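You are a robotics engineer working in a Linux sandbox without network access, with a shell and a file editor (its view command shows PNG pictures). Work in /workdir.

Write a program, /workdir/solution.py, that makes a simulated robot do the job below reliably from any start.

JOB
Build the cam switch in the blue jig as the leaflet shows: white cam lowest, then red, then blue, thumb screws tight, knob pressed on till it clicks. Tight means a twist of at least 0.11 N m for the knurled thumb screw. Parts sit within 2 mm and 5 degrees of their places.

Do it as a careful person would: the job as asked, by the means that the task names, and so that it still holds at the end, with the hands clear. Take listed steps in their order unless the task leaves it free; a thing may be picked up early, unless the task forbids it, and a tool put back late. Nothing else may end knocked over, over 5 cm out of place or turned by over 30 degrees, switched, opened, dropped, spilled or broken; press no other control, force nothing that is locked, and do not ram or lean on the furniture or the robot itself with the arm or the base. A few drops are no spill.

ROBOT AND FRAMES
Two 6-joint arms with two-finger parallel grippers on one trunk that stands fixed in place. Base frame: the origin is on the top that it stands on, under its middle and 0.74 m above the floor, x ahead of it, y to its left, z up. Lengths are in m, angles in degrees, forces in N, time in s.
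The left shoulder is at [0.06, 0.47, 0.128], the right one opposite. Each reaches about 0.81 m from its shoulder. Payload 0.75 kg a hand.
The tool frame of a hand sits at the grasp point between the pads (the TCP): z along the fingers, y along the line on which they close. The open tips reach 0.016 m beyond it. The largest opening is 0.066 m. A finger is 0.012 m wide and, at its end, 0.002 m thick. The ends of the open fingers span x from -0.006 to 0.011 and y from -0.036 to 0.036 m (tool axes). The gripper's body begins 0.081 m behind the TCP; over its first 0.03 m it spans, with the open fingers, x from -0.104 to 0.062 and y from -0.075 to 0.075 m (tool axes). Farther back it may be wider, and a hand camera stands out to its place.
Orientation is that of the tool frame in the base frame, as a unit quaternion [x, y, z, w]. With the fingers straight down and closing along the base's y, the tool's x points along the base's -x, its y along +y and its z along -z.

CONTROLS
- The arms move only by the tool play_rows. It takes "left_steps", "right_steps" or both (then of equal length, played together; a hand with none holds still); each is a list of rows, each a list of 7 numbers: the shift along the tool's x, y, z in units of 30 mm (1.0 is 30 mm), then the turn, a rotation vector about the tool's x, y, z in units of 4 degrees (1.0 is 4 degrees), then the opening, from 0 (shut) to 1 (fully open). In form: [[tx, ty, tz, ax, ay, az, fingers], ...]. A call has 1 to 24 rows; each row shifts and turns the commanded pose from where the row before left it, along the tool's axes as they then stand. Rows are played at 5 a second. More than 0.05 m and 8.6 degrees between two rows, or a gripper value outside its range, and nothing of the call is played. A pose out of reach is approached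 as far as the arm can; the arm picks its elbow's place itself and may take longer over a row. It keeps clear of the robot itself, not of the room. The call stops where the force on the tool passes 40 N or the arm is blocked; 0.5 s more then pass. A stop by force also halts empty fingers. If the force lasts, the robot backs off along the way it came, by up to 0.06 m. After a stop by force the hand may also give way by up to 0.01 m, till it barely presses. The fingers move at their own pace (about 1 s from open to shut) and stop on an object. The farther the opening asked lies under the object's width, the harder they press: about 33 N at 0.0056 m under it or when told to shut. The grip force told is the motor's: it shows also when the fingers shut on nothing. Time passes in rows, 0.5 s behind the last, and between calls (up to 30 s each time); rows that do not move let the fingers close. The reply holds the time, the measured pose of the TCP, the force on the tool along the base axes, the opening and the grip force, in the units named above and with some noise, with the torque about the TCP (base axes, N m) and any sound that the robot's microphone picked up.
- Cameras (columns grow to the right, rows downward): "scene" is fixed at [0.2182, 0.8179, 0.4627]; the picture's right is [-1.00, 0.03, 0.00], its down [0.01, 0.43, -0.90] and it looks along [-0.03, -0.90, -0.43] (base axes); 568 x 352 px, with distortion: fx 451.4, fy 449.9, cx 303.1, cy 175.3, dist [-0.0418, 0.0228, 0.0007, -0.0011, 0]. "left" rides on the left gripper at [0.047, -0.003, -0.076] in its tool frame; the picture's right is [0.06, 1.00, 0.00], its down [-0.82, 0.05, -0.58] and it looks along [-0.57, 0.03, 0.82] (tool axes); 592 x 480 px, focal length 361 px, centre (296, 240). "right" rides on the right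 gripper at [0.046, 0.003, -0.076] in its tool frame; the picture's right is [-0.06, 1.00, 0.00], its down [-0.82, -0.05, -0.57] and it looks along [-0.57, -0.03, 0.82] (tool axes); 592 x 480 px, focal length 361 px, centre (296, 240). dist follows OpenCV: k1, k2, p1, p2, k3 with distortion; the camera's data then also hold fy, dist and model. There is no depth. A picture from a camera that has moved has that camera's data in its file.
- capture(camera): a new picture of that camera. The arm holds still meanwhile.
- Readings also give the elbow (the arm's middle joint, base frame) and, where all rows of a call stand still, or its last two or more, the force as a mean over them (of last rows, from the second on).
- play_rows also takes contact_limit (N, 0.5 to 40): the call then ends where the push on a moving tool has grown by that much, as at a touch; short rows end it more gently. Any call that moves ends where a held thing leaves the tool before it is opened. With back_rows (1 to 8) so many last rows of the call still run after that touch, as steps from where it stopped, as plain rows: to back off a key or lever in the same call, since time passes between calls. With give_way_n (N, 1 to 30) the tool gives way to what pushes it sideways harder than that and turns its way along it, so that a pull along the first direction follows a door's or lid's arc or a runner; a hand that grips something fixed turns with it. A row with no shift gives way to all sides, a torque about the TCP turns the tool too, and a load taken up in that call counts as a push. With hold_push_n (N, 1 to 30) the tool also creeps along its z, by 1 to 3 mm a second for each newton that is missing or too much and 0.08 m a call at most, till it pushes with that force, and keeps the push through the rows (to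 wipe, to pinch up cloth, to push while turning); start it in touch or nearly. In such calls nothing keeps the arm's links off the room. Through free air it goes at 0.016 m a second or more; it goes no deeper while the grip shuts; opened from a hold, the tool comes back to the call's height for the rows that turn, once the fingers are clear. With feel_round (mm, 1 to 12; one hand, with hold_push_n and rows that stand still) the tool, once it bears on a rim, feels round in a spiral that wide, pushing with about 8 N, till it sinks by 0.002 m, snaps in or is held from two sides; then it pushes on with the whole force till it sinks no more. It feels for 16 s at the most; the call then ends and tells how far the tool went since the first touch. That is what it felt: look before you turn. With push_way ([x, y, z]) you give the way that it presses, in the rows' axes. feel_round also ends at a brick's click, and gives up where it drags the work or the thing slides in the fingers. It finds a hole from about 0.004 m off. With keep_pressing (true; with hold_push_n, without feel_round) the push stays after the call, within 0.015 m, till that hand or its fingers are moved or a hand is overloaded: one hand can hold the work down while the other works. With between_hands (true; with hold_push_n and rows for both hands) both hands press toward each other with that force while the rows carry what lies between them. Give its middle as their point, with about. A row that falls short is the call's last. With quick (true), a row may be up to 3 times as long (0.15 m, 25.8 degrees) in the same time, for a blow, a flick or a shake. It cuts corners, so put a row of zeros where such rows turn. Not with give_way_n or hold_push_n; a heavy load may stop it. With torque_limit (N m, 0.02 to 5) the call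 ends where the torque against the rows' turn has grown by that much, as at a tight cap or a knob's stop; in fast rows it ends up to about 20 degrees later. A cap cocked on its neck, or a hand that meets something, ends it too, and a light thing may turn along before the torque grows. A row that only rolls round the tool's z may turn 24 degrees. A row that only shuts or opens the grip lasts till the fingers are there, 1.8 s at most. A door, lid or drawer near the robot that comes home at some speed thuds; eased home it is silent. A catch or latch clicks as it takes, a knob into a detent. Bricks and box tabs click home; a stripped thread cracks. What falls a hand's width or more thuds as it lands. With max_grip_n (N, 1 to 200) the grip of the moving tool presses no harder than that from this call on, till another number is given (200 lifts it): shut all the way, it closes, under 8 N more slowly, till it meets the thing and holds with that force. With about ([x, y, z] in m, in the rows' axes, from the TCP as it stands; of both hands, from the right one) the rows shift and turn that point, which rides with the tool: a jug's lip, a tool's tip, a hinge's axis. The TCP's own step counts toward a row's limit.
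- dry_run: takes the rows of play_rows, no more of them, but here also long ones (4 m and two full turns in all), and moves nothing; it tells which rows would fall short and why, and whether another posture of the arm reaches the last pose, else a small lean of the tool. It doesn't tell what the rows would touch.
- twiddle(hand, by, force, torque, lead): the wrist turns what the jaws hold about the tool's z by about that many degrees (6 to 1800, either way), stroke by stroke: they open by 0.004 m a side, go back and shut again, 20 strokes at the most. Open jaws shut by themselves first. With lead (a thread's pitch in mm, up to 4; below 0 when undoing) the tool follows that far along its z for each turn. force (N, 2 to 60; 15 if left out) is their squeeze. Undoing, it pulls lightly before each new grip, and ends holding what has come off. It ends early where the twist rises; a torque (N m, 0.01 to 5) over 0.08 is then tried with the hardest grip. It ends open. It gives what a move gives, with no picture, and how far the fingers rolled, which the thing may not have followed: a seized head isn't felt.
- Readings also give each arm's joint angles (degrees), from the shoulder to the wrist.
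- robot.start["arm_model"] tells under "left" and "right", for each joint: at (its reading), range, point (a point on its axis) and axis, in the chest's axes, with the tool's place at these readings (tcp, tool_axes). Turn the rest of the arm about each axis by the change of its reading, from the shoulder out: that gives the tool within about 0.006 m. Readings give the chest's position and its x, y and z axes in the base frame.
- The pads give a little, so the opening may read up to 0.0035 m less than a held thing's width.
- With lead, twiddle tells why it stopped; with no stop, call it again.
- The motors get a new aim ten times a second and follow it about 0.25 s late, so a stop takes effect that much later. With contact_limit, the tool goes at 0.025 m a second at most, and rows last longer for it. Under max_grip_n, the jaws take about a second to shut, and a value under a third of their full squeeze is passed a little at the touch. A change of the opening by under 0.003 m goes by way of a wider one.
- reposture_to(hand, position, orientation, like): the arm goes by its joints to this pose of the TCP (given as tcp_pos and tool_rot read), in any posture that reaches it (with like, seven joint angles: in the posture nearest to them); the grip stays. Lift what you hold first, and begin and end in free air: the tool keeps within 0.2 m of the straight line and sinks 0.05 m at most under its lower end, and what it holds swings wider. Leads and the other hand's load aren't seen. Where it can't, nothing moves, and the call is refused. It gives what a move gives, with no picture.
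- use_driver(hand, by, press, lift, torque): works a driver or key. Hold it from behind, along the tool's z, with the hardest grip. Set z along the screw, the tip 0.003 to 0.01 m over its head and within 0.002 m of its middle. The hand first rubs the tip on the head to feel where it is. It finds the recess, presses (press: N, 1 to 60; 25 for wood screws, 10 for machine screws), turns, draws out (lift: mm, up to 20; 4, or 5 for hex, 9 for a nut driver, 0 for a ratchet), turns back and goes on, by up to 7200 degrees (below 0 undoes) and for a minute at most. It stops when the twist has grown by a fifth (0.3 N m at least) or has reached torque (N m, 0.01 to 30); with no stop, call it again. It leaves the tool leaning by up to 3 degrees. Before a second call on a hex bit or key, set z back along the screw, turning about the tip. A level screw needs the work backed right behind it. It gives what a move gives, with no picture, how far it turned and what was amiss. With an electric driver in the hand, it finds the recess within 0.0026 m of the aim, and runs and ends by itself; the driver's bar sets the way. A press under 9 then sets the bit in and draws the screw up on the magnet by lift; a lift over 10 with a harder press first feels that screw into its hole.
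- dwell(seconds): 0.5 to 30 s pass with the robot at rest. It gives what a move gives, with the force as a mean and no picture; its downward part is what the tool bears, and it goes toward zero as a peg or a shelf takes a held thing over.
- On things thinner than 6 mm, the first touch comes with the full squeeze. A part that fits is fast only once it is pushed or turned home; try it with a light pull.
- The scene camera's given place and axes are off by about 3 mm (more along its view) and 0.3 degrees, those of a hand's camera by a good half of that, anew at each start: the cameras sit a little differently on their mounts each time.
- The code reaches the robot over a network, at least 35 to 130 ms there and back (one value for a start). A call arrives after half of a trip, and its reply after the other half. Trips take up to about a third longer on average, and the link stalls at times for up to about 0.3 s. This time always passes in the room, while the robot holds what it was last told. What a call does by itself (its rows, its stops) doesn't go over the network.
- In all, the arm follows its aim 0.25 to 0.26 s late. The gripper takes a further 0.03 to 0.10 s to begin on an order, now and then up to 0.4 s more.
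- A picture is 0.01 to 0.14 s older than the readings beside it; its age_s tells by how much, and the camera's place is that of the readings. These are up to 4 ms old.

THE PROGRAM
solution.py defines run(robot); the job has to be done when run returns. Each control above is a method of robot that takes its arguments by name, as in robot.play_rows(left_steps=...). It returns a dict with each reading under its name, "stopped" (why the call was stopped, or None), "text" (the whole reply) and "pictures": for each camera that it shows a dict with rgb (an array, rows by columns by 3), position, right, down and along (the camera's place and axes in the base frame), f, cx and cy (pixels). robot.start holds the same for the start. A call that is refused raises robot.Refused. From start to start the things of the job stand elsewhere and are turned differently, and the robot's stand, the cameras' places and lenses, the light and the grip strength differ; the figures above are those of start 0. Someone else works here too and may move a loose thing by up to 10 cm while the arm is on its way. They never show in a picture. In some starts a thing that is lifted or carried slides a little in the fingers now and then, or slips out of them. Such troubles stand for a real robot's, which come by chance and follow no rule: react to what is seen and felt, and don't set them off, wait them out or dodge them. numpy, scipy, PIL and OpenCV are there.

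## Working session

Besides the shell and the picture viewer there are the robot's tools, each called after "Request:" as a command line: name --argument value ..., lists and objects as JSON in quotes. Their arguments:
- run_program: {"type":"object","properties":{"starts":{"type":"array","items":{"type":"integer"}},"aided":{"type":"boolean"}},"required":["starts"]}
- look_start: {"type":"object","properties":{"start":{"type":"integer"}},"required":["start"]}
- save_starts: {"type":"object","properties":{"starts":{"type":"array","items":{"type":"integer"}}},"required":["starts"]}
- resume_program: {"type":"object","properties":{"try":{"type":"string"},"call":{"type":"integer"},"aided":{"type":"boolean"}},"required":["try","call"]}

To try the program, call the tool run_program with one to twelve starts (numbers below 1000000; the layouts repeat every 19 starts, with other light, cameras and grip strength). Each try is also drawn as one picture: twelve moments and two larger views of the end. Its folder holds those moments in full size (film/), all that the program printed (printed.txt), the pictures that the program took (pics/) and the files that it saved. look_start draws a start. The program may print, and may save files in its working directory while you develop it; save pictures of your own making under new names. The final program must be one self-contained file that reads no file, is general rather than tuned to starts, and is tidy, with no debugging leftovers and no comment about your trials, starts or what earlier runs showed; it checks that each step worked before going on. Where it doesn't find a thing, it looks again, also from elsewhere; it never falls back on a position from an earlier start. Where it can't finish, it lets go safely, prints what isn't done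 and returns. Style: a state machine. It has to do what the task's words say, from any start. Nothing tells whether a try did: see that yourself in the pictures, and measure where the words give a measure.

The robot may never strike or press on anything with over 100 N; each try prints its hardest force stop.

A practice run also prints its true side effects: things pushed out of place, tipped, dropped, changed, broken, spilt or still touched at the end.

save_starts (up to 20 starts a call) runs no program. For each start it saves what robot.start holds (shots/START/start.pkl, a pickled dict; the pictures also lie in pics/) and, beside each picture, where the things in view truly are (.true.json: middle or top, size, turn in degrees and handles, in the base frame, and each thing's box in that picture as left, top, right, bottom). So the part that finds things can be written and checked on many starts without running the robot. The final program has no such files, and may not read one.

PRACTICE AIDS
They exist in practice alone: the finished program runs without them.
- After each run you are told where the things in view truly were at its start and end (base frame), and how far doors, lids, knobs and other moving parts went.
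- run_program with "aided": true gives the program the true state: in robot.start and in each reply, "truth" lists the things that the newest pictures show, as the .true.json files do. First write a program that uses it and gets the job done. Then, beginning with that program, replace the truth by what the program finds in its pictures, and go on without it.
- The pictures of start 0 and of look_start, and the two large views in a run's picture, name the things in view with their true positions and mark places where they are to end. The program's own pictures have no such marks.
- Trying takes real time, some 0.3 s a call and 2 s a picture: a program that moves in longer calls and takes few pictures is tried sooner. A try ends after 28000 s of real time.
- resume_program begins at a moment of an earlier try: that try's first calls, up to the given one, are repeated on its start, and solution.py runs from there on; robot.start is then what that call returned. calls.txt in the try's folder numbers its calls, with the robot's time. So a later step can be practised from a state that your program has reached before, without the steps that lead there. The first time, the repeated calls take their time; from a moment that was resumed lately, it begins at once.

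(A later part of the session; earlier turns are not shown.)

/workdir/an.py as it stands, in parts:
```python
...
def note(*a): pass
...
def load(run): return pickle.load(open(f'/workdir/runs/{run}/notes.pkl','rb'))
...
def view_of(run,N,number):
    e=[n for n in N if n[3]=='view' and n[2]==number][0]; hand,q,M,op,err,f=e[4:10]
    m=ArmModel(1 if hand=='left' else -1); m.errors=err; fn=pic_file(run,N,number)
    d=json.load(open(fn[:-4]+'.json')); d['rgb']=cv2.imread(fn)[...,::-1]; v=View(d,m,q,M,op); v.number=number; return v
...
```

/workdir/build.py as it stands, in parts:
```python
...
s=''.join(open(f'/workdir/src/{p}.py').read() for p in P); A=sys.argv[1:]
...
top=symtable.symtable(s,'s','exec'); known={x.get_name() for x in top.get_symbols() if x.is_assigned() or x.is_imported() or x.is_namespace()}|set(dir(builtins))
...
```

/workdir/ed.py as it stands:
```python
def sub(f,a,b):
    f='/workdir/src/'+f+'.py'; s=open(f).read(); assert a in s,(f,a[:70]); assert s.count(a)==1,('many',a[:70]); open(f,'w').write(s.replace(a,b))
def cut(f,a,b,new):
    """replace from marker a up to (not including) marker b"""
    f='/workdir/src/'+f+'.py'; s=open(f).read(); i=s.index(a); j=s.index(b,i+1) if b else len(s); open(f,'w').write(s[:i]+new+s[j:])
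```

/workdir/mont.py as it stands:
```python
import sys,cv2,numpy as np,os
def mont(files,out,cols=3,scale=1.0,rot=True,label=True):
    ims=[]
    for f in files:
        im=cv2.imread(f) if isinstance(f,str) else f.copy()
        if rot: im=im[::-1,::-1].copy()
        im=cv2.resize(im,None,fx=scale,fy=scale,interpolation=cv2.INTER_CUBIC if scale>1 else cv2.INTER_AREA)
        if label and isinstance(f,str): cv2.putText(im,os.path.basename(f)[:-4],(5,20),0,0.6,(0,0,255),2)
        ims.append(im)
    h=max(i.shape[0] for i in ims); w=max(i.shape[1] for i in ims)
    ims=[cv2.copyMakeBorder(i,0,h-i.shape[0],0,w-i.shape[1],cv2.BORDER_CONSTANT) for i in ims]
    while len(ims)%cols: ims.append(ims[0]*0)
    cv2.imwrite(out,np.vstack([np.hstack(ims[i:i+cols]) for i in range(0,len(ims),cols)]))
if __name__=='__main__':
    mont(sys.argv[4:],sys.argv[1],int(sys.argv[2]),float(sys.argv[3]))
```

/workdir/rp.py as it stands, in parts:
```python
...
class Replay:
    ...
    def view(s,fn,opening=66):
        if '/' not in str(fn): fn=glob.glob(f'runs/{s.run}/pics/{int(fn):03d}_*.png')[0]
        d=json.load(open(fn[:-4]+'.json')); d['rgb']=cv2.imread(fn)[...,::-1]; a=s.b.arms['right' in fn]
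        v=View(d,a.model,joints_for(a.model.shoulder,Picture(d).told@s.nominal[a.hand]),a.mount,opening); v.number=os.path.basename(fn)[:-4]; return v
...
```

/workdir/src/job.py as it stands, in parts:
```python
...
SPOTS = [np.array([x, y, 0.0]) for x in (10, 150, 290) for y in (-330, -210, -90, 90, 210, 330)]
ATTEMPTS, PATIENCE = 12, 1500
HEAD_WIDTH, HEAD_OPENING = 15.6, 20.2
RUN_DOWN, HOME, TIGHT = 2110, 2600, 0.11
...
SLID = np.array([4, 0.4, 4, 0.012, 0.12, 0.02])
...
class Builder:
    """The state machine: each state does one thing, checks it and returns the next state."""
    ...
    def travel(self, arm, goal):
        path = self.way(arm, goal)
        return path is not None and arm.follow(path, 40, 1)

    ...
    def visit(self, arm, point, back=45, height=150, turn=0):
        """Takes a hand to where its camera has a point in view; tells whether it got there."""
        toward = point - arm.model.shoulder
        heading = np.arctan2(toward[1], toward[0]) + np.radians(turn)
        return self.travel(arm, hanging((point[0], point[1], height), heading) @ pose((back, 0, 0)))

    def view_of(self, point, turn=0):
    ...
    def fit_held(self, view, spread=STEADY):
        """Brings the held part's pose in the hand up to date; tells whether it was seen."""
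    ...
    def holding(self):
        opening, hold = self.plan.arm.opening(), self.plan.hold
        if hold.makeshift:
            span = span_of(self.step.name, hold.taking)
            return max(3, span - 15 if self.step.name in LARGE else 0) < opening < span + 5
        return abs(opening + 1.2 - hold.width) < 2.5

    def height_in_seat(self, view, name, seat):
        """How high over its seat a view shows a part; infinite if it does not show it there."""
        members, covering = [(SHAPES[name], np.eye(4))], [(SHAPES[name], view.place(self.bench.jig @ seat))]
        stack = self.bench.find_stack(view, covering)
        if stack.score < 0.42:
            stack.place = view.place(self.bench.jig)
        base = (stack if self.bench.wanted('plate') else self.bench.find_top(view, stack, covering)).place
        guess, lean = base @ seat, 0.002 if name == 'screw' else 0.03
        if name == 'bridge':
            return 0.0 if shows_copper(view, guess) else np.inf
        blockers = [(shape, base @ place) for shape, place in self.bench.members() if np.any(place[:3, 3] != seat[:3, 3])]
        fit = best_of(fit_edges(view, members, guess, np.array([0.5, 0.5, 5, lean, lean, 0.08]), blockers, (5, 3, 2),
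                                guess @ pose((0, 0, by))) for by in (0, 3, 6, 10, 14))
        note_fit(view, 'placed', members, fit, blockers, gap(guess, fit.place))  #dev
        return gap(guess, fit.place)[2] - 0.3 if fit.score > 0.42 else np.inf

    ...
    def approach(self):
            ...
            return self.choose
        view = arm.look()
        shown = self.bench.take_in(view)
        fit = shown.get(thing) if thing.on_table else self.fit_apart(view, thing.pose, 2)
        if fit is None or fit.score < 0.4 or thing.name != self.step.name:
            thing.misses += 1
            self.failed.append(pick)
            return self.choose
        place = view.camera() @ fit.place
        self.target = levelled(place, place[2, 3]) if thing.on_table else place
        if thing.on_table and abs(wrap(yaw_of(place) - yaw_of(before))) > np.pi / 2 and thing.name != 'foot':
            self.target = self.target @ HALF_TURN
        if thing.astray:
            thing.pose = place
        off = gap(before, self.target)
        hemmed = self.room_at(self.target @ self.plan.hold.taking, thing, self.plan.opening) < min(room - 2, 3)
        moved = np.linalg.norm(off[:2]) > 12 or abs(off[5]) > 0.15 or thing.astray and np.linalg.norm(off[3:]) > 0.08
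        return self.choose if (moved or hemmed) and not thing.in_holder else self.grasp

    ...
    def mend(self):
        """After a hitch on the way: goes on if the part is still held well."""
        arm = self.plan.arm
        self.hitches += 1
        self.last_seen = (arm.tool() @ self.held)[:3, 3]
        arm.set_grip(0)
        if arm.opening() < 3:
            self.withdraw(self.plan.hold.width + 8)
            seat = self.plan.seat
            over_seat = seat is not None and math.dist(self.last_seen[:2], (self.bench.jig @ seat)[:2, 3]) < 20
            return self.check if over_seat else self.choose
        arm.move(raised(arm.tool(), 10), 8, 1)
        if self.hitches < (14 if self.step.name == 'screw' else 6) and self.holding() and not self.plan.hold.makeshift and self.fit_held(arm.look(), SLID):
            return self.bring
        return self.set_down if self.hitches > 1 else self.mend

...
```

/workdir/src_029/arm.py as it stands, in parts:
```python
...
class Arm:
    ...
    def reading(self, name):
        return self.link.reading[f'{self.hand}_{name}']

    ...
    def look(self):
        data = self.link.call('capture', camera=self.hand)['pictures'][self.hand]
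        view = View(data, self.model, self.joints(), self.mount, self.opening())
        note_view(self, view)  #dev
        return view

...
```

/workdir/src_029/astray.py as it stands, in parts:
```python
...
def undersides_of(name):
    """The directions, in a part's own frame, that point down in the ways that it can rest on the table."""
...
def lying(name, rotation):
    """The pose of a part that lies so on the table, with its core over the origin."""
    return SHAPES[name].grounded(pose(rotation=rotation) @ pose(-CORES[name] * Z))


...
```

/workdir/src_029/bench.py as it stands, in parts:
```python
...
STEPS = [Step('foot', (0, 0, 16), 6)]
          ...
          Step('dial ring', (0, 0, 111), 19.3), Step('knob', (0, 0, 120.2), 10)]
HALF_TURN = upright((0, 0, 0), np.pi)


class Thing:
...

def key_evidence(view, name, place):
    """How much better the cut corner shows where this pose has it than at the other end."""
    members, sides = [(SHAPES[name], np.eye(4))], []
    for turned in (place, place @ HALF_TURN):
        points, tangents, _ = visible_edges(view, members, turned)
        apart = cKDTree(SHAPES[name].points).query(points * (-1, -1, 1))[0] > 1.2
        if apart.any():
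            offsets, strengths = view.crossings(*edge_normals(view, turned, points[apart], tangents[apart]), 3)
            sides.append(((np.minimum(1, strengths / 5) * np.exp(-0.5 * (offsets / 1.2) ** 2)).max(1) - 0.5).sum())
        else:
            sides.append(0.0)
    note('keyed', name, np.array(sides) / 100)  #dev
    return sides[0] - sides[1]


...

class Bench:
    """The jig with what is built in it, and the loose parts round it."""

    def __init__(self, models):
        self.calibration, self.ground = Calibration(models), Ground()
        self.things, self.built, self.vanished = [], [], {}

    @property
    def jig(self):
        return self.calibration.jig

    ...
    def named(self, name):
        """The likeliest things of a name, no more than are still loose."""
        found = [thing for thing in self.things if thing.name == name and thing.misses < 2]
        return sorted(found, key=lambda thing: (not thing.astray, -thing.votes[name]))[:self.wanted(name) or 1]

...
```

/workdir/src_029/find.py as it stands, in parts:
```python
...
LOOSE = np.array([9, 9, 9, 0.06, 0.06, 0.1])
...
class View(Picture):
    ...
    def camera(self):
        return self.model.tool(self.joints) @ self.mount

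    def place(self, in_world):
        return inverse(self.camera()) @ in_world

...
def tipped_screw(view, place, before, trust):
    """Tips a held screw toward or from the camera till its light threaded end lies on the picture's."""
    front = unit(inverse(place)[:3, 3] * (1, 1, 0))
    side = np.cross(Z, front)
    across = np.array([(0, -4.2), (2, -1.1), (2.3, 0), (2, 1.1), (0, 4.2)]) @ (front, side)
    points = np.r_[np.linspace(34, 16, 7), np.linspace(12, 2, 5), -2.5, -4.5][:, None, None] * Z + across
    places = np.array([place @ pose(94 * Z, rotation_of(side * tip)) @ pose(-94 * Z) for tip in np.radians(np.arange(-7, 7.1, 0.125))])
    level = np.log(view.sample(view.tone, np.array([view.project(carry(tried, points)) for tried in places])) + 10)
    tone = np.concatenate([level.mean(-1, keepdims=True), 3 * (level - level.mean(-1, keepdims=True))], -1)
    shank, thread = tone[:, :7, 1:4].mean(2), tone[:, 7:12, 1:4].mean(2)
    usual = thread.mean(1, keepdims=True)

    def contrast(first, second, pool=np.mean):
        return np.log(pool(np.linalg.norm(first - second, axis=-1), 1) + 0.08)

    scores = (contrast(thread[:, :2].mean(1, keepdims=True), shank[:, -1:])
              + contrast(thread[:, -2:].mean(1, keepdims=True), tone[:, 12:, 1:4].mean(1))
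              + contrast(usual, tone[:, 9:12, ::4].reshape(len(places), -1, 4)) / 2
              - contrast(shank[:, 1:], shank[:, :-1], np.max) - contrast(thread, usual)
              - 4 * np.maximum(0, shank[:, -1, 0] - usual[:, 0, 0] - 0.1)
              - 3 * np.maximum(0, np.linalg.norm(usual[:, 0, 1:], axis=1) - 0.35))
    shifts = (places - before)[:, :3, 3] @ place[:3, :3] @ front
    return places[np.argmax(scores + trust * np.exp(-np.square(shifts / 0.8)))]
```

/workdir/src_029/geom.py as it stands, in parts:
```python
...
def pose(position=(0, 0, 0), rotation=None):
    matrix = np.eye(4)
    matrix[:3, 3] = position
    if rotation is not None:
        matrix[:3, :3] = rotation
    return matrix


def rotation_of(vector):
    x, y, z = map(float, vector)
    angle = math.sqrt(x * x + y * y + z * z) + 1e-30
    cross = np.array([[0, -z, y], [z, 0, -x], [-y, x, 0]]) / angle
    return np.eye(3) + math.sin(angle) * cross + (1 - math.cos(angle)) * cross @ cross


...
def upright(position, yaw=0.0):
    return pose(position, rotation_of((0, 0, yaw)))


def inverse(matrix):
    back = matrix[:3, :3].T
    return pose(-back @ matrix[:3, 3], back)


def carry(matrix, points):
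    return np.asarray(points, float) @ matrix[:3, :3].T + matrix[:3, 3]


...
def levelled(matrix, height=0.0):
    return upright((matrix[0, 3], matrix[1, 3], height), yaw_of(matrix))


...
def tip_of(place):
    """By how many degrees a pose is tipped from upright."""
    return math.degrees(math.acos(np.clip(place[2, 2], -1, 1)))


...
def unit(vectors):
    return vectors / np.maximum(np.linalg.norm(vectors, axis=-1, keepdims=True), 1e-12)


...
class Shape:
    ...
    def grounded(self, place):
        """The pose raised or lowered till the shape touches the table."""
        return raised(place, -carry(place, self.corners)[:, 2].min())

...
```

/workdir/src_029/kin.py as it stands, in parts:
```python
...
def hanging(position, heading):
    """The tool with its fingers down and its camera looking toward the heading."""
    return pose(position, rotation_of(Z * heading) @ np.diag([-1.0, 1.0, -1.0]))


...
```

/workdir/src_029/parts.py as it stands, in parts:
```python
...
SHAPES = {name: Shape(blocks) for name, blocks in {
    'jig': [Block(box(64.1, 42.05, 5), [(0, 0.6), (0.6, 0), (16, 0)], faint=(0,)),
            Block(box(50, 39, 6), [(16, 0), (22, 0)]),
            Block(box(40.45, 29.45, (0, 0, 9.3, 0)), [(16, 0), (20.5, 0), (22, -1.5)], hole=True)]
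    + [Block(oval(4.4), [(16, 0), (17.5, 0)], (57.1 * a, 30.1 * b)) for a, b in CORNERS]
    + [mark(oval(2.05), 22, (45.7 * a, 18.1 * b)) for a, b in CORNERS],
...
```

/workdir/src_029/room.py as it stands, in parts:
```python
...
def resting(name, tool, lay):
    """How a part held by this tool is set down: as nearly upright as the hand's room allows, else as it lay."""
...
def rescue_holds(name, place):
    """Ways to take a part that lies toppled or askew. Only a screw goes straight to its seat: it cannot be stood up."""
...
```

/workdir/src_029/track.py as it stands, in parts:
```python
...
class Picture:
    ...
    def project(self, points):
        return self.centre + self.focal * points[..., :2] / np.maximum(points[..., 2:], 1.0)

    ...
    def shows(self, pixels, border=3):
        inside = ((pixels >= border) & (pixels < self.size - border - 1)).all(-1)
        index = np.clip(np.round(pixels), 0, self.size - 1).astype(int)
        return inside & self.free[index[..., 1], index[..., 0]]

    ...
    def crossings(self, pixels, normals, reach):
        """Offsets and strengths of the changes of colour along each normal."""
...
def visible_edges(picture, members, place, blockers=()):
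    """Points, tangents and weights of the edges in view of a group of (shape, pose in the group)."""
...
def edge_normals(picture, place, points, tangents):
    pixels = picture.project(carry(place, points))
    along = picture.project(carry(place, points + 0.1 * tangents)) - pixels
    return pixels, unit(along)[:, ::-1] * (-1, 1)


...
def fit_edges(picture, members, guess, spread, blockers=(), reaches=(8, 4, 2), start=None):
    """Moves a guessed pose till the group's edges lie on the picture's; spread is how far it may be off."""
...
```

```bash
cd /workdir && export OMP_NUM_THREADS=1 && cat > _e.py <<'E'
from ed import *
cut('bench','def key_evidence(view, name, place):','class Bench:','''def lone_edges(view, name, place, turn):
    """Of the edges that a part would not have there if it were turned so, how well each shows, from 0 to 1."""
    points, tangents, _ = visible_edges(view, [(SHAPES[name], np.eye(4))], place)
    apart = cKDTree(SHAPES[name].points).query(carry(turn, points))[0] > 1.2
    if not apart.any():
        return np.array([0.5])
    offsets, strengths = view.crossings(*edge_normals(view, place, points[apart], tangents[apart]), 3)
    return (np.minimum(1, strengths / 5) * np.exp(-0.5 * (offsets / 1.2) ** 2)).max(1)


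def keyed(view, name, fit):
    """Turns a fit by half a turn if its cut corner shows at the other end."""
    here, opposite = ((lone_edges(view, name, place, HALF_TURN) - 0.5).sum() for place in (fit.place, fit.place @ HALF_TURN))
    note('keyed', name, np.array([here, opposite]) / 100)  #dev
    if here >= opposite:
        return fit
    return fit_edges(view, [(SHAPES[name], np.eye(4))], fit.place @ HALF_TURN, LOOSE, (), (3, 2))


''')
sub('bench','HALF_TURN = upright((0, 0, 0), np.pi)\n',"HALF_TURN = upright((0, 0, 0), np.pi)\nFLAT, OVERTURN = ('plate', 'dial ring'), pose(9 * Z, rotation_of(np.pi * unit(X + Y)))\n")
sub('find','''    front = unit(inverse(place)[:3, 3] * (1, 1, 0))
''','''    if not view.shows(view.project(carry(place, -4.5 * Z))):
        return place
    front = unit(inverse(place)[:3, 3] * (1, 1, 0))
''')
sub('find',"till its light threaded end lies on the picture's.","till its light threaded end, if in view, lies on the picture's.")
sub('job',"- 0.3 if fit.score > 0.42 else np.inf","- 0.3 if fit.score > 0.57 else np.inf")
E
cat ed.py; python _e.py; grep -n "key_evidence" src/*.py *.py | grep -v solution | grep -v keep_; cat > _a.py <<'E'
from an import *
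for run in sorted(os.listdir('runs')):
    if run[:3]!='030': continue
    N,C=load(run); out=[]
    for n in N:
        if n[3]=='fit' and n[0]=='approach' and n[4] in FLAT and n[4]==STEPS[n[1]].name:
            v=view_of(run,N,n[5]); e=lone_edges(v,n[4],n[7],OVERTURN); out.append(f'{n[4][0]}{n[5]} {n[8]:.2f}:{e.mean():.2f}/t{tip_of(v.camera()@n[7]):.0f}')
    sh=[]
    for n in N:
        if n[3]=='fit' and n[4]=='held' and n[6][0][0]=='screw' and n[0]=='lift':
            v=view_of(run,N,n[5]); sh.append(round(v.project(carry(n[7],-4.5*Z))[1]))
    print(run,*out,sh)
for name in FLAT:
    p=SHAPES[name].grounded(pose((200,100,0))@OVERTURN)
    print(name,sorted({(round(h.cost),round(np.degrees(np.arcsin((p@h.taking)[2,0]))),round(tip_of(resting(name,h.taking,p)))) for h in rescue_holds(name,p)})[:12])
    p=lying(name,rotation_of(X*np.pi/2))
    print(name,sorted({(round(h.cost),round(h.span),round(np.degrees(np.arcsin((p@h.taking)[2,0]))),round(tip_of(resting(name,h.taking,p)))) for h in rescue_holds(name,p)})[:12],np.round(undersides_of(name),2))
E
python _a.py
```

```text
def sub(f,a,b):
    f='/workdir/src/'+f+'.py'; s=open(f).read(); assert a in s,(f,a[:70]); assert s.count(a)==1,('many',a[:70]); open(f,'w').write(s.replace(a,b))
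def cut(f,a,b,new):
    """replace from marker a up to (not including) marker b"""
    f='/workdir/src/'+f+'.py'; s=open(f).read(); i=s.index(a); j=s.index(b,i+1) if b else len(s); open(f,'w').write(s[:i]+new+s[j:])
_e.py:2:cut('bench','def key_evidence(view, name, place):','class Bench:','''def lone_edges(view, name, place, turn):
030_start69 p799 0.80:0.92/t0 d1277 0.88:0.98/t1 [92, 30]
030_start70 p843 0.81:0.94/t0 [59, -18]
030_start71 []
030_start72 []
030_start73 p627 0.74:0.92/t0 p673 0.70:0.21/t0 p787 0.62:0.22/t0 p987 0.66:0.23/t0 p995 0.68:0.21/t1 p1003 0.67:0.22/t0 p1017 0.63:0.24/t0 p1127 0.67:0.23/t0 p1264 0.64:0.22/t1 p1413 0.68:0.29/t1 p1564 0.64:0.22/t1 []
030_start74 p717 0.79:0.95/t0 d1194 0.89:0.98/t0 d1236 0.69:0.39/t1 d1361 0.73:0.42/t1 d1491 0.71:0.45/t0 d1588 0.74:0.48/t1 d1685 0.76:0.47/t1 d1781 0.72:0.45/t0 d1880 0.75:0.47/t1 d1987 0.69:0.44/t0 d2084 0.74:0.45/t1 d2187 0.69:0.47/t0 d2192 0.68:0.46/t0 [99, 67]
030_start75 p654 0.79:0.96/t0 d1231 0.87:0.98/t0 [95, 97]
030_start76 p649 0.82:0.83/t0 p712 0.81:0.85/t0 d1188 0.87:0.99/t0 [100, 67]
030_start77 p642 0.84:0.96/t1 p712 0.83:0.96/t1 d1259 0.84:0.99/t0 [93, 61]
030_start78 p856 0.83:0.91/t0 d1343 0.89:0.99/t0 [90, 67]
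030_start79 p633 0.77:0.96/t0 d1155 0.89:0.99/t0 d1226 0.91:0.98/t0 [96, 39]
030_start81 p731 0.79:0.94/t0 p772 0.88:0.92/t0 d1459 0.90:0.98/t1 [91, 91]
plate [(-55, 35, 82), (-52, 25, 90), (-48, 15, 102), (-44, -48, 86), (-42, -42, 92), (-42, 0, 117), (-36, -30, 105), (-10, 0, 180), (-8, -15, 180)]
plate [(-94, 58, 35, 5), (-92, 58, 25, 11), (-89, 58, 15, 19), (-85, 58, -48, 4), (-84, 58, -42, 8), (-84, 58, 0, 32), (-84, 58, 35, 5), (-83, 58, -15, 31), (-82, 58, 25, 11), (-80, 58, -30, 19), (-79, 58, 15, 19), (-75, 58, -48, 4)] [[-0.   0.  -1. ]
 [-0.   0.   1. ]
 [-1.  -0.  -0. ]
 [-0.   1.  -0. ]
 [-0.7  0.7 -0. ]
 [ 0.7  0.7  0. ]]
dial ring [(-53, 35, 87), (-50, 25, 96), (-46, 15, 105), (-45, 35, 87), (-43, -48, 88), (-42, 25, 96), (-41, -42, 94), (-40, 0, 120), (-39, 15, 105), (-36, -48, 88), (-35, -30, 108), (-33, -42, 94)]
dial ring [(-93, 41, 35, 7), (-92, 41, 25, 12), (-88, 41, 15, 20), (-84, 41, -48, 6), (-84, 41, 0, 33), (-83, 41, -42, 9), (-80, 42, 15, 23), (-80, 42, 25, 21), (-80, 42, 35, 19), (-79, 41, -30, 20), (-76, 42, 0, 33), (-72, 42, -48, 16)] [[-0.   0.   1. ]
 [-0.   0.  -1. ]
 [ 1.  -0.1  0. ]
 [-0.4 -0.9  0. ]
 [ 0.6 -0.8 -0. ]]
```

```bash
cd /workdir && export OMP_NUM_THREADS=1 && cat > _e.py <<'E'
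from ed import *
sub('job','''        return self.travel(arm, hanging((point[0], point[1], height), heading) @ pose((back, 0, 0)))
''','''        goal = hanging((point[0], point[1], height), heading) @ pose((back, 0, 0))
        return goal[0, 3] < FARTHEST and self.travel(arm, goal)
''')
sub('job','ATTEMPTS, PATIENCE = 12, 1500\n','FARTHEST = 420\nATTEMPTS, PATIENCE = 12, 1500\n')
sub('job','''        place = view.camera() @ fit.place
        self.target = levelled(place, place[2, 3]) if thing.on_table else place
''','''        place = view.camera() @ fit.place
        if self.handled and thing.on_table and is_overturned(view, thing.name, fit.place):
            thing.pose, thing.astray = place @ OVERTURN, True
            return self.choose
        self.target = levelled(place, place[2, 3]) if thing.on_table else place
''')
sub('bench',"FLAT, OVERTURN = ('plate', 'dial ring'), pose(","OVERTURN = pose(")
sub('bench','class Bench:','''def is_overturned(view, name, place):
    """Whether a flat part, whose outline is the same from below, lacks the studs or marks of its top."""
    return name in ('plate', 'dial ring') and lone_edges(view, name, place, OVERTURN).mean() < 0.62


class Bench:''')
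sub('job','''        if self.hitches < (14 if self.step.name == 'screw' else 6) and self.holding() and not self.plan.hold.makeshift and self.fit_held(arm.look(), SLID):
''','''        hopeful = self.hitches < (14 if self.step.name == 'screw' else 6) and not self.plan.hold.makeshift
        if hopeful and self.holding() and self.fit_held(arm.look(), SLID):
''')
E
python _e.py; cat > flipx.py <<'E'
_resting=resting; FLIP=[False]
def resting(name,tool,lay):
    if not FLIP[0]: return _resting(name,tool,lay)
    return SHAPES[name].grounded(_resting(name,inverse(OVERTURN)@tool,lay@OVERTURN)@inverse(OVERTURN))
class Flipper(Builder):
    forced=None; turns=0
    @property
    def step(self): return self.forced or STEPS[0]
    def choose(self):
        if self.forced is None:
            name=('plate','dial ring')[int(abs(self.bench.jig[1,3])*1000)%2]
            self.forced=[s for s in STEPS if s.name==name][0]; FLIP[0]=True
            for t in self.bench.named(name): t.astray=True
        if FLIP[0] and self.turns and any(not t.astray or tip_of(t.pose)>150 for t in self.bench.named(self.step.name)):
            FLIP[0]=False; note('FLIPPED',self.turns); print('flipped',self.turns,end=' '); self.attempts=self.turns=0; self.failed=[]
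        if self.attempts>7 or self.link.reading['time']>640: print(self.step.name,'many',self.turns); return None
        return Builder.choose(self)
    def set_down(self):
        self.turns+=1; return Builder.set_down(self)
    def seek(self):
        if self.searches or self.link.reading['time']>640: print(self.step.name,'lost',self.turns); return None
        return Builder.seek(self)
    def view_of(self,point,turn=0):
        return None if self.link.reading['time']>700 else Builder.view_of(self,point,turn)
    def bring(self):
        print(self.step.name,'held',self.turns); return None
def _run(robot): Flipper(robot).run()
E
python build.py 99 "$(cat flipx.py)" && python -c "import solution"; df -h /workdir | tail -1
```

```text
2502 lines
/dev/vda        252G  4.2G   77G   6% /
```

Request:
run_program --starts '[12,13,14,15,16,17,18,3]' --aided true

```text
start 12: the program ran to its end; ended at 131 s after 67 calls; force stops 0; side effects: cs dial is still touched; picture: runs/031_start12/film.png
truly, at the start (base frame, m): switch foot middle [0.001, 0.162, 0.014], turned -79.0 degrees; contact deck middle [0.145, 0.166, 0.012], turned -96.0 degrees; white cam middle [0.012, -0.105, 0.013], turned -63.0 degrees; contact bridge middle [0.128, -0.008, 0.007], turned -115.0 degrees; contact bridge middle [0.255, -0.017, 0.007], turned -87.0 degrees; contact deck middle [0.175, 0.3, 0.012], turned -51.0 degrees; red cam middle [0.131, -0.131, 0.013], turned -91.0 degrees; contact bridge middle [0.106, -0.076, 0.007], turned -87.0 degrees; contact bridge middle [0.176, -0.128, 0.007], turned -78.0 degrees; contact deck middle [0.271, 0.073, 0.012], turned -72.0 degrees; blue cam middle [0.078, -0.161, 0.013], turned -47.0 degrees; contact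 bridge middle [0.146, -0.27, 0.007], turned -87.0 degrees; contact bridge middle [0.146, -0.192, 0.007], turned -64.0 degrees; detent housing middle [0.016, 0.272, 0.01], turned -76.0 degrees; star wheel middle [-0.006, -0.282, 0.02], turned -72.0 degrees; front plate middle [0.27, 0.317, 0.007], turned -115.0 degrees
truly, at the end (base frame, m): switch foot middle [0.001, 0.162, 0.014], turned -79.0 degrees; contact deck middle [0.145, 0.166, 0.012], turned -96.0 degrees; white cam middle [0.012, -0.105, 0.013], turned -63.0 degrees; contact bridge middle [0.128, -0.008, 0.007], turned -115.0 degrees; contact deck middle [0.175, 0.3, 0.012], turned -51.0 degrees; red cam middle [0.131, -0.131, 0.013], turned -91.0 degrees; contact bridge middle [0.106, -0.076, 0.007], turned -87.0 degrees; contact bridge middle [0.176, -0.128, 0.007], turned -78.0 degrees; contact deck middle [0.271, 0.073, 0.012], turned -72.0 degrees; blue cam middle [0.078, -0.161, 0.013], turned -47.0 degrees; contact bridge middle [0.146, -0.27, 0.007], turned -87.0 degrees; contact bridge middle [0.146, -0.192, 0.007], turned -64.0 degrees; detent housing middle [0.016, 0.272, 0.01], turned -76.0 degrees; star wheel middle [-0.006, -0.282, 0.02], turned -72.0 degrees; front plate middle [0.27, 0.317, 0.007], turned -115.0 degrees; dial ring middle [0.068, -0.28, 0.032], turned -22.0 degrees
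dial ring held 0
['bring', 0]

start 13: the program ran to its end; ended at 141 s after 82 calls; force stops 0; side effects: cs dial is still touched; picture: runs/031_start13/film.png
truly, at the start (base frame, m): switch foot middle [0.066, 0.11, 0.014], turned -77.0 degrees; contact deck middle [0.04, 0.208, 0.012], turned -93.0 degrees; white cam middle [0.136, 0.076, 0.013], turned -93.0 degrees; contact bridge middle [-0.015, 0.084, 0.007], turned -90.0 degrees; contact bridge middle [0.213, -0.003, 0.007], turned -77.0 degrees; contact deck middle [0.142, 0.357, 0.012], turned -104.0 degrees; red cam middle [0.037, -0.095, 0.013], turned -103.0 degrees; contact bridge middle [0.162, -0.004, 0.007], turned -70.0 degrees; contact bridge middle [0.095, -0.022, 0.007], turned -76.0 degrees; contact deck middle [0.225, 0.192, 0.012], turned -105.0 degrees; blue cam middle [0.11, -0.075, 0.013], turned 12.0 degrees; contact bridge middle [0.159, -0.047, 0.007], turned -80.0 degrees; contact bridge middle [0.099, -0.168, 0.007], turned -98.0 degrees; detent housing middle [-0.002, 0.337, 0.01], turned -101.0 degrees; star wheel middle [0.023, -0.22, 0.02], turned -42.0 degrees; front plate middle [0.239, 0.374, 0.007], turned -116.0 degrees
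truly, at the end (base frame, m): switch foot middle [0.066, 0.11, 0.014], turned -77.0 degrees; contact deck middle [0.04, 0.208, 0.012], turned -93.0 degrees; white cam middle [0.136, 0.076, 0.013], turned -93.0 degrees; contact bridge middle [-0.015, 0.084, 0.007], turned -90.0 degrees; contact bridge middle [0.213, -0.003, 0.007], turned -77.0 degrees; contact deck middle [0.142, 0.357, 0.012], turned -104.0 degrees; red cam middle [0.037, -0.095, 0.013], turned -103.0 degrees; contact bridge middle [0.162, -0.004, 0.007], turned -70.0 degrees; contact bridge middle [0.095, -0.022, 0.007], turned -76.0 degrees; contact deck middle [0.225, 0.192, 0.012], turned -105.0 degrees; blue cam middle [0.11, -0.075, 0.013], turned 12.0 degrees; contact bridge middle [0.159, -0.047, 0.007], turned -80.0 degrees; contact bridge middle [0.099, -0.168, 0.007], turned -98.0 degrees; detent housing middle [-0.002, 0.337, 0.01], turned -101.0 degrees; star wheel middle [0.023, -0.22, 0.02], turned -42.0 degrees; front plate middle [0.239, 0.374, 0.007], turned -116.0 degrees
flipped 1 dial ring held 0
['bring', 0]

start 14: the program ran to its end; ended at 148 s after 85 calls; force stops 0; side effects: cs front is still touched; picture: runs/031_start14/film.png
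truly, at the start (base frame, m): switch foot middle [0.209, -0.057, 0.014], turned 95.0 degrees; contact deck middle [0.158, -0.182, 0.012], turned 59.0 degrees; white cam middle [0.326, 0.026, 0.013], turned 120.0 degrees; contact bridge middle [0.21, 0.101, 0.007], turned 109.0 degrees; contact bridge middle [0.268, 0.018, 0.007], turned 120.0 degrees; contact deck middle [0.117, -0.307, 0.012], turned 95.0 degrees; red cam middle [0.163, 0.052, 0.013], turned 60.0 degrees; contact bridge middle [0.218, 0.032, 0.007], turned 82.0 degrees; contact bridge middle [0.072, 0.07, 0.007], turned 110.0 degrees; contact deck middle [0.04, -0.146, 0.012], turned 124.0 degrees; blue cam middle [0.217, 0.236, 0.013], turned 131.0 degrees; contact bridge middle [0.151, 0.094, 0.007], turned 87.0 degrees; contact bridge middle [0.121, 0.183, 0.007], turned 105.0 degrees; detent housing middle [0.274, -0.161, 0.01], turned 57.0 degrees; star wheel middle [0.162, 0.353, 0.02], turned 83.0 degrees; front plate middle [0.031, -0.286, 0.007], turned 68.0 degrees
truly, at the end (base frame, m): switch foot middle [0.209, -0.057, 0.014], turned 95.0 degrees; contact deck middle [0.158, -0.182, 0.012], turned 59.0 degrees; white cam middle [0.326, 0.026, 0.013], turned 120.0 degrees; contact bridge middle [0.21, 0.101, 0.007], turned 109.0 degrees; contact bridge middle [0.268, 0.018, 0.007], turned 120.0 degrees; contact deck middle [0.117, -0.307, 0.012], turned 95.0 degrees; red cam middle [0.163, 0.052, 0.013], turned 60.0 degrees; contact bridge middle [0.218, 0.032, 0.007], turned 82.0 degrees; contact bridge middle [0.072, 0.07, 0.007], turned 110.0 degrees; contact deck middle [0.04, -0.146, 0.012], turned 124.0 degrees; blue cam middle [0.217, 0.236, 0.013], turned 131.0 degrees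; contact bridge middle [0.151, 0.094, 0.007], turned 87.0 degrees; contact bridge middle [0.121, 0.183, 0.007], turned 105.0 degrees; detent housing middle [0.274, -0.161, 0.01], turned 57.0 degrees; star wheel middle [0.162, 0.353, 0.02], turned 83.0 degrees; front plate middle [0.312, -0.299, 0.03], turned 60.0 degrees
flipped 1 plate held 0
['bring', 0]

start 15: the program ran to its end; ended at 160 s after 95 calls; force stops 0; side effects: cs front is still touched; picture: runs/031_start15/film.png
truly, at the start (base frame, m): switch foot middle [0.3, -0.042, 0.014], turned 101.0 degrees; contact deck middle [0.193, -0.154, 0.012], turned 82.0 degrees; white cam middle [0.228, -0.038, 0.013], turned 120.0 degrees; contact bridge middle [0.226, 0.006, 0.007], turned 73.0 degrees; contact bridge middle [0.127, 0.097, 0.007], turned 103.0 degrees; contact deck middle [0.149, -0.241, 0.012], turned 104.0 degrees; red cam middle [0.275, 0.133, 0.013], turned 94.0 degrees; contact bridge middle [0.109, 0.215, 0.007], turned 93.0 degrees; contact bridge middle [0.273, 0.059, 0.007], turned 86.0 degrees; contact deck middle [0.053, -0.144, 0.012], turned 110.0 degrees; blue cam middle [0.215, 0.254, 0.013], turned 171.0 degrees; contact bridge middle [0.194, 0.207, 0.007], turned 86.0 degrees; contact bridge middle [0.179, 0.15, 0.007], turned 58.0 degrees; detent housing middle [0.282, -0.183, 0.01], turned 70.0 degrees; star wheel middle [0.301, 0.274, 0.02], turned 129.0 degrees; front plate middle [0.045, -0.276, 0.007], turned 111.0 degrees
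truly, at the end (base frame, m): switch foot middle [0.3, -0.042, 0.014], turned 101.0 degrees; contact deck middle [0.193, -0.154, 0.012], turned 82.0 degrees; white cam middle [0.228, -0.038, 0.013], turned 120.0 degrees; contact bridge middle [0.226, 0.006, 0.007], turned 73.0 degrees; contact bridge middle [0.127, 0.097, 0.007], turned 103.0 degrees; contact deck middle [0.149, -0.241, 0.012], turned 104.0 degrees; red cam middle [0.275, 0.133, 0.013], turned 94.0 degrees; contact bridge middle [0.109, 0.215, 0.007], turned 93.0 degrees; contact bridge middle [0.273, 0.059, 0.007], turned 86.0 degrees; contact deck middle [0.053, -0.144, 0.012], turned 110.0 degrees; blue cam middle [0.215, 0.254, 0.013], turned 171.0 degrees; contact bridge middle [0.194, 0.207, 0.007], turned 86.0 degrees; contact bridge middle [0.179, 0.15, 0.007], turned 58.0 degrees; detent housing middle [0.282, -0.183, 0.01], turned 70.0 degrees; star wheel middle [0.301, 0.274, 0.02], turned 129.0 degrees; front plate middle [0.307, -0.345, 0.031], turned 31.0 degrees
flipped 1 plate held 0
['bring', 0]

start 16: the program ran to its end; ended at 161 s after 92 calls; force stops 0; side effects: cs dial is still touched; picture: runs/031_start16/film.png
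truly, at the start (base frame, m): switch foot middle [0.282, -0.117, 0.014], turned 128.0 degrees; contact deck middle [0.173, -0.125, 0.012], turned 76.0 degrees; white cam middle [0.253, 0.091, 0.013], turned 97.0 degrees; contact bridge middle [0.297, 0.046, 0.007], turned 68.0 degrees; contact bridge middle [0.187, 0.064, 0.007], turned 60.0 degrees; contact deck middle [0.133, -0.295, 0.012], turned 85.0 degrees; red cam middle [0.304, 0.118, 0.013], turned 91.0 degrees; contact bridge middle [0.222, 0.145, 0.007], turned 63.0 degrees; contact bridge middle [0.14, 0.182, 0.007], turned 80.0 degrees; contact deck middle [0.033, -0.21, 0.012], turned 94.0 degrees; blue cam middle [0.317, 0.212, 0.013], turned 165.0 degrees; contact bridge middle [0.218, 0.216, 0.007], turned 65.0 degrees; contact bridge middle [0.069, 0.21, 0.007], turned 86.0 degrees; detent housing middle [0.284, -0.266, 0.01], turned 96.0 degrees; star wheel middle [0.26, 0.305, 0.02], turned 81.0 degrees; front plate middle [0.043, -0.302, 0.007], turned 56.0 degrees
truly, at the end (base frame, m): switch foot middle [0.282, -0.117, 0.014], turned 128.0 degrees; contact deck middle [0.173, -0.125, 0.012], turned 76.0 degrees; white cam middle [0.253, 0.091, 0.013], turned 97.0 degrees; contact bridge middle [0.297, 0.046, 0.007], turned 68.0 degrees; contact bridge middle [0.187, 0.064, 0.007], turned 60.0 degrees; contact deck middle [0.133, -0.295, 0.012], turned 85.0 degrees; red cam middle [0.304, 0.118, 0.013], turned 91.0 degrees; contact bridge middle [0.222, 0.145, 0.007], turned 63.0 degrees; contact bridge middle [0.14, 0.182, 0.007], turned 80.0 degrees; contact deck middle [0.033, -0.21, 0.012], turned 94.0 degrees; blue cam middle [0.317, 0.212, 0.013], turned 165.0 degrees; contact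 bridge middle [0.218, 0.216, 0.007], turned 65.0 degrees; contact bridge middle [0.069, 0.21, 0.007], turned 86.0 degrees; detent housing middle [0.284, -0.266, 0.01], turned 96.0 degrees; star wheel middle [0.26, 0.305, 0.02], turned 81.0 degrees; front plate middle [0.043, -0.302, 0.007], turned 56.0 degrees
flipped 1 dial ring held 0
['bring', 0]

start 17: the program ran to its end; ended at 156 s after 86 calls; force stops 0; side effects: cs front is still touched; picture: runs/031_start17/film.png
truly, at the start (base frame, m): switch foot middle [0.224, -0.036, 0.014], turned 80.0 degrees; contact deck middle [0.157, -0.149, 0.012], turned 69.0 degrees; white cam middle [0.272, 0.092, 0.013], turned 106.0 degrees; contact bridge middle [0.269, 0.05, 0.007], turned 70.0 degrees; contact bridge middle [0.103, 0.09, 0.007], turned 49.0 degrees; contact deck middle [0.162, -0.325, 0.012], turned 135.0 degrees; red cam middle [0.179, 0.22, 0.013], turned 96.0 degrees; contact bridge middle [0.15, 0.057, 0.007], turned 85.0 degrees; contact bridge middle [0.045, 0.082, 0.007], turned 109.0 degrees; contact deck middle [0.064, -0.215, 0.012], turned 117.0 degrees; blue cam middle [0.282, 0.143, 0.013], turned 165.0 degrees; contact bridge middle [0.153, 0.09, 0.007], turned 89.0 degrees; contact bridge middle [0.147, 0.137, 0.007], turned 103.0 degrees; detent housing middle [0.26, -0.291, 0.01], turned 118.0 degrees; star wheel middle [0.236, 0.272, 0.02], turned 140.0 degrees; front plate middle [-0.067, -0.247, 0.007], turned 86.0 degrees
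truly, at the end (base frame, m): switch foot middle [0.224, -0.036, 0.014], turned 80.0 degrees; contact deck middle [0.155, -0.15, 0.012], turned 70.0 degrees; white cam middle [0.272, 0.092, 0.013], turned 106.0 degrees; contact bridge middle [0.269, 0.05, 0.007], turned 70.0 degrees; contact bridge middle [0.103, 0.09, 0.007], turned 49.0 degrees; contact deck middle [0.162, -0.325, 0.012], turned 135.0 degrees; red cam middle [0.179, 0.22, 0.013], turned 96.0 degrees; contact bridge middle [0.15, 0.057, 0.007], turned 85.0 degrees; contact bridge middle [0.045, 0.082, 0.007], turned 109.0 degrees; contact deck middle [0.064, -0.215, 0.012], turned 117.0 degrees; blue cam middle [0.282, 0.143, 0.013], turned 165.0 degrees; contact bridge middle [0.153, 0.09, 0.007], turned 89.0 degrees; contact bridge middle [0.147, 0.137, 0.007], turned 103.0 degrees; detent housing middle [0.26, -0.291, 0.01], turned 118.0 degrees; star wheel middle [0.236, 0.272, 0.02], turned 140.0 degrees; front plate middle [0.223, -0.157, 0.03], turned 86.0 degrees
flipped 1 plate held 0
['bring', 0]

start 18: the program ran to its end; ended at 147 s after 86 calls; force stops 0; side effects: cs front is still touched; picture: runs/031_start18/film.png
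truly, at the start (base frame, m): switch foot middle [0.106, 0.004, 0.014], turned -71.0 degrees; contact deck middle [0.059, 0.114, 0.012], turned -96.0 degrees; white cam middle [-0.007, -0.151, 0.013], turned -82.0 degrees; contact bridge middle [0.015, -0.07, 0.007], turned -75.0 degrees; contact bridge middle [0.12, -0.072, 0.007], turned -119.0 degrees; contact deck middle [0.153, 0.136, 0.012], turned -71.0 degrees; red cam middle [0.092, -0.196, 0.013], turned -134.0 degrees; contact bridge middle [0.142, -0.136, 0.007], turned -110.0 degrees; contact bridge middle [0.209, -0.108, 0.007], turned -65.0 degrees; contact deck middle [0.236, 0.16, 0.012], turned -88.0 degrees; blue cam middle [-0.023, -0.276, 0.013], turned -15.0 degrees; contact bridge middle [0.033, -0.161, 0.007], turned -54.0 degrees; contact bridge middle [0.193, -0.278, 0.007], turned -80.0 degrees; detent housing middle [0.158, 0.248, 0.01], turned -90.0 degrees; star wheel middle [-0.012, -0.332, 0.02], turned -47.0 degrees; front plate middle [0.281, 0.274, 0.007], turned -117.0 degrees
truly, at the end (base frame, m): switch foot middle [0.106, 0.004, 0.014], turned -71.0 degrees; contact deck middle [0.059, 0.114, 0.012], turned -96.0 degrees; white cam middle [-0.007, -0.151, 0.013], turned -82.0 degrees; contact bridge middle [0.015, -0.07, 0.007], turned -75.0 degrees; contact bridge middle [0.12, -0.072, 0.007], turned -119.0 degrees; contact deck middle [0.153, 0.136, 0.012], turned -71.0 degrees; red cam middle [0.092, -0.196, 0.013], turned -134.0 degrees; contact bridge middle [0.142, -0.136, 0.007], turned -110.0 degrees; contact bridge middle [0.209, -0.108, 0.007], turned -65.0 degrees; contact deck middle [0.234, 0.159, 0.012], turned -86.0 degrees; blue cam middle [-0.023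, -0.276, 0.013], turned -15.0 degrees; contact bridge middle [0.033, -0.161, 0.007], turned -54.0 degrees; contact bridge middle [0.193, -0.278, 0.007], turned -80.0 degrees; detent housing middle [0.158, 0.248, 0.01], turned -90.0 degrees; star wheel middle [-0.012, -0.332, 0.02], turned -47.0 degrees; front plate middle [0.301, 0.176, 0.03], turned 151.0 degrees
flipped 1 plate held 0
['bring', 0]

start 3: the program ran to its end; ended at 133 s after 82 calls; force stops 0; side effects: cs dial is still touched; picture: runs/031_start3/film.png
truly, at the start (base frame, m): switch foot middle [0.048, 0.156, 0.014], turned -68.0 degrees; contact deck middle [0.15, 0.199, 0.012], turned -97.0 degrees; white cam middle [-0.008, -0.083, 0.013], turned -102.0 degrees; contact bridge middle [0.259, -0.071, 0.007], turned -121.0 degrees; contact deck middle [0.128, 0.306, 0.012], turned -66.0 degrees; red cam middle [0.121, -0.033, 0.013], turned -97.0 degrees; contact bridge middle [0.169, -0.084, 0.007], turned -119.0 degrees; contact deck middle [0.251, 0.122, 0.012], turned -50.0 degrees; blue cam middle [-0.018, -0.13, 0.013], turned -36.0 degrees; detent housing middle [0.036, 0.286, 0.01], turned -73.0 degrees; star wheel middle [0.05, -0.28, 0.02], turned -54.0 degrees; front plate middle [0.237, 0.262, 0.007], turned -96.0 degrees; dial ring middle [0.207, -0.31, 0.005], turned -79.0 degrees; knurled thumb screw middle [0.251, -0.121, 0.054], turned -90.0 degrees; knurled thumb screw middle [0.251, -0.169, 0.054], turned -90.0 degrees; bar knob middle [0.308, -0.278, 0.014], turned -57.0 degrees
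truly, at the end (base frame, m): switch foot middle [0.048, 0.156, 0.014], turned -68.0 degrees; contact deck middle [0.15, 0.199, 0.012], turned -97.0 degrees; white cam middle [-0.008, -0.083, 0.013], turned -102.0 degrees; contact bridge middle [0.083, -0.118, 0.007], turned -61.0 degrees; contact bridge middle [0.259, -0.071, 0.007], turned -121.0 degrees; contact deck middle [0.128, 0.306, 0.012], turned -66.0 degrees; red cam middle [0.121, -0.033, 0.013], turned -97.0 degrees; contact bridge middle [0.169, -0.084, 0.007], turned -119.0 degrees; contact bridge middle [0.064, -0.071, 0.007], turned -58.0 degrees; contact deck middle [0.251, 0.122, 0.012], turned -50.0 degrees; blue cam middle [-0.018, -0.13, 0.013], turned -36.0 degrees; contact bridge middle [0.197, -0.251, 0.007], turned -83.0 degrees; contact bridge middle [0.134, -0.17, 0.007], turned -88.0 degrees; detent housing middle [0.036, 0.286, 0.01], turned -73.0 degrees; star wheel middle [0.05, -0.28, 0.02], turned -54.0 degrees; front plate middle [0.237, 0.262, 0.007], turned -96.0 degrees
flipped 1 dial ring held 0
['bring', 0]
```

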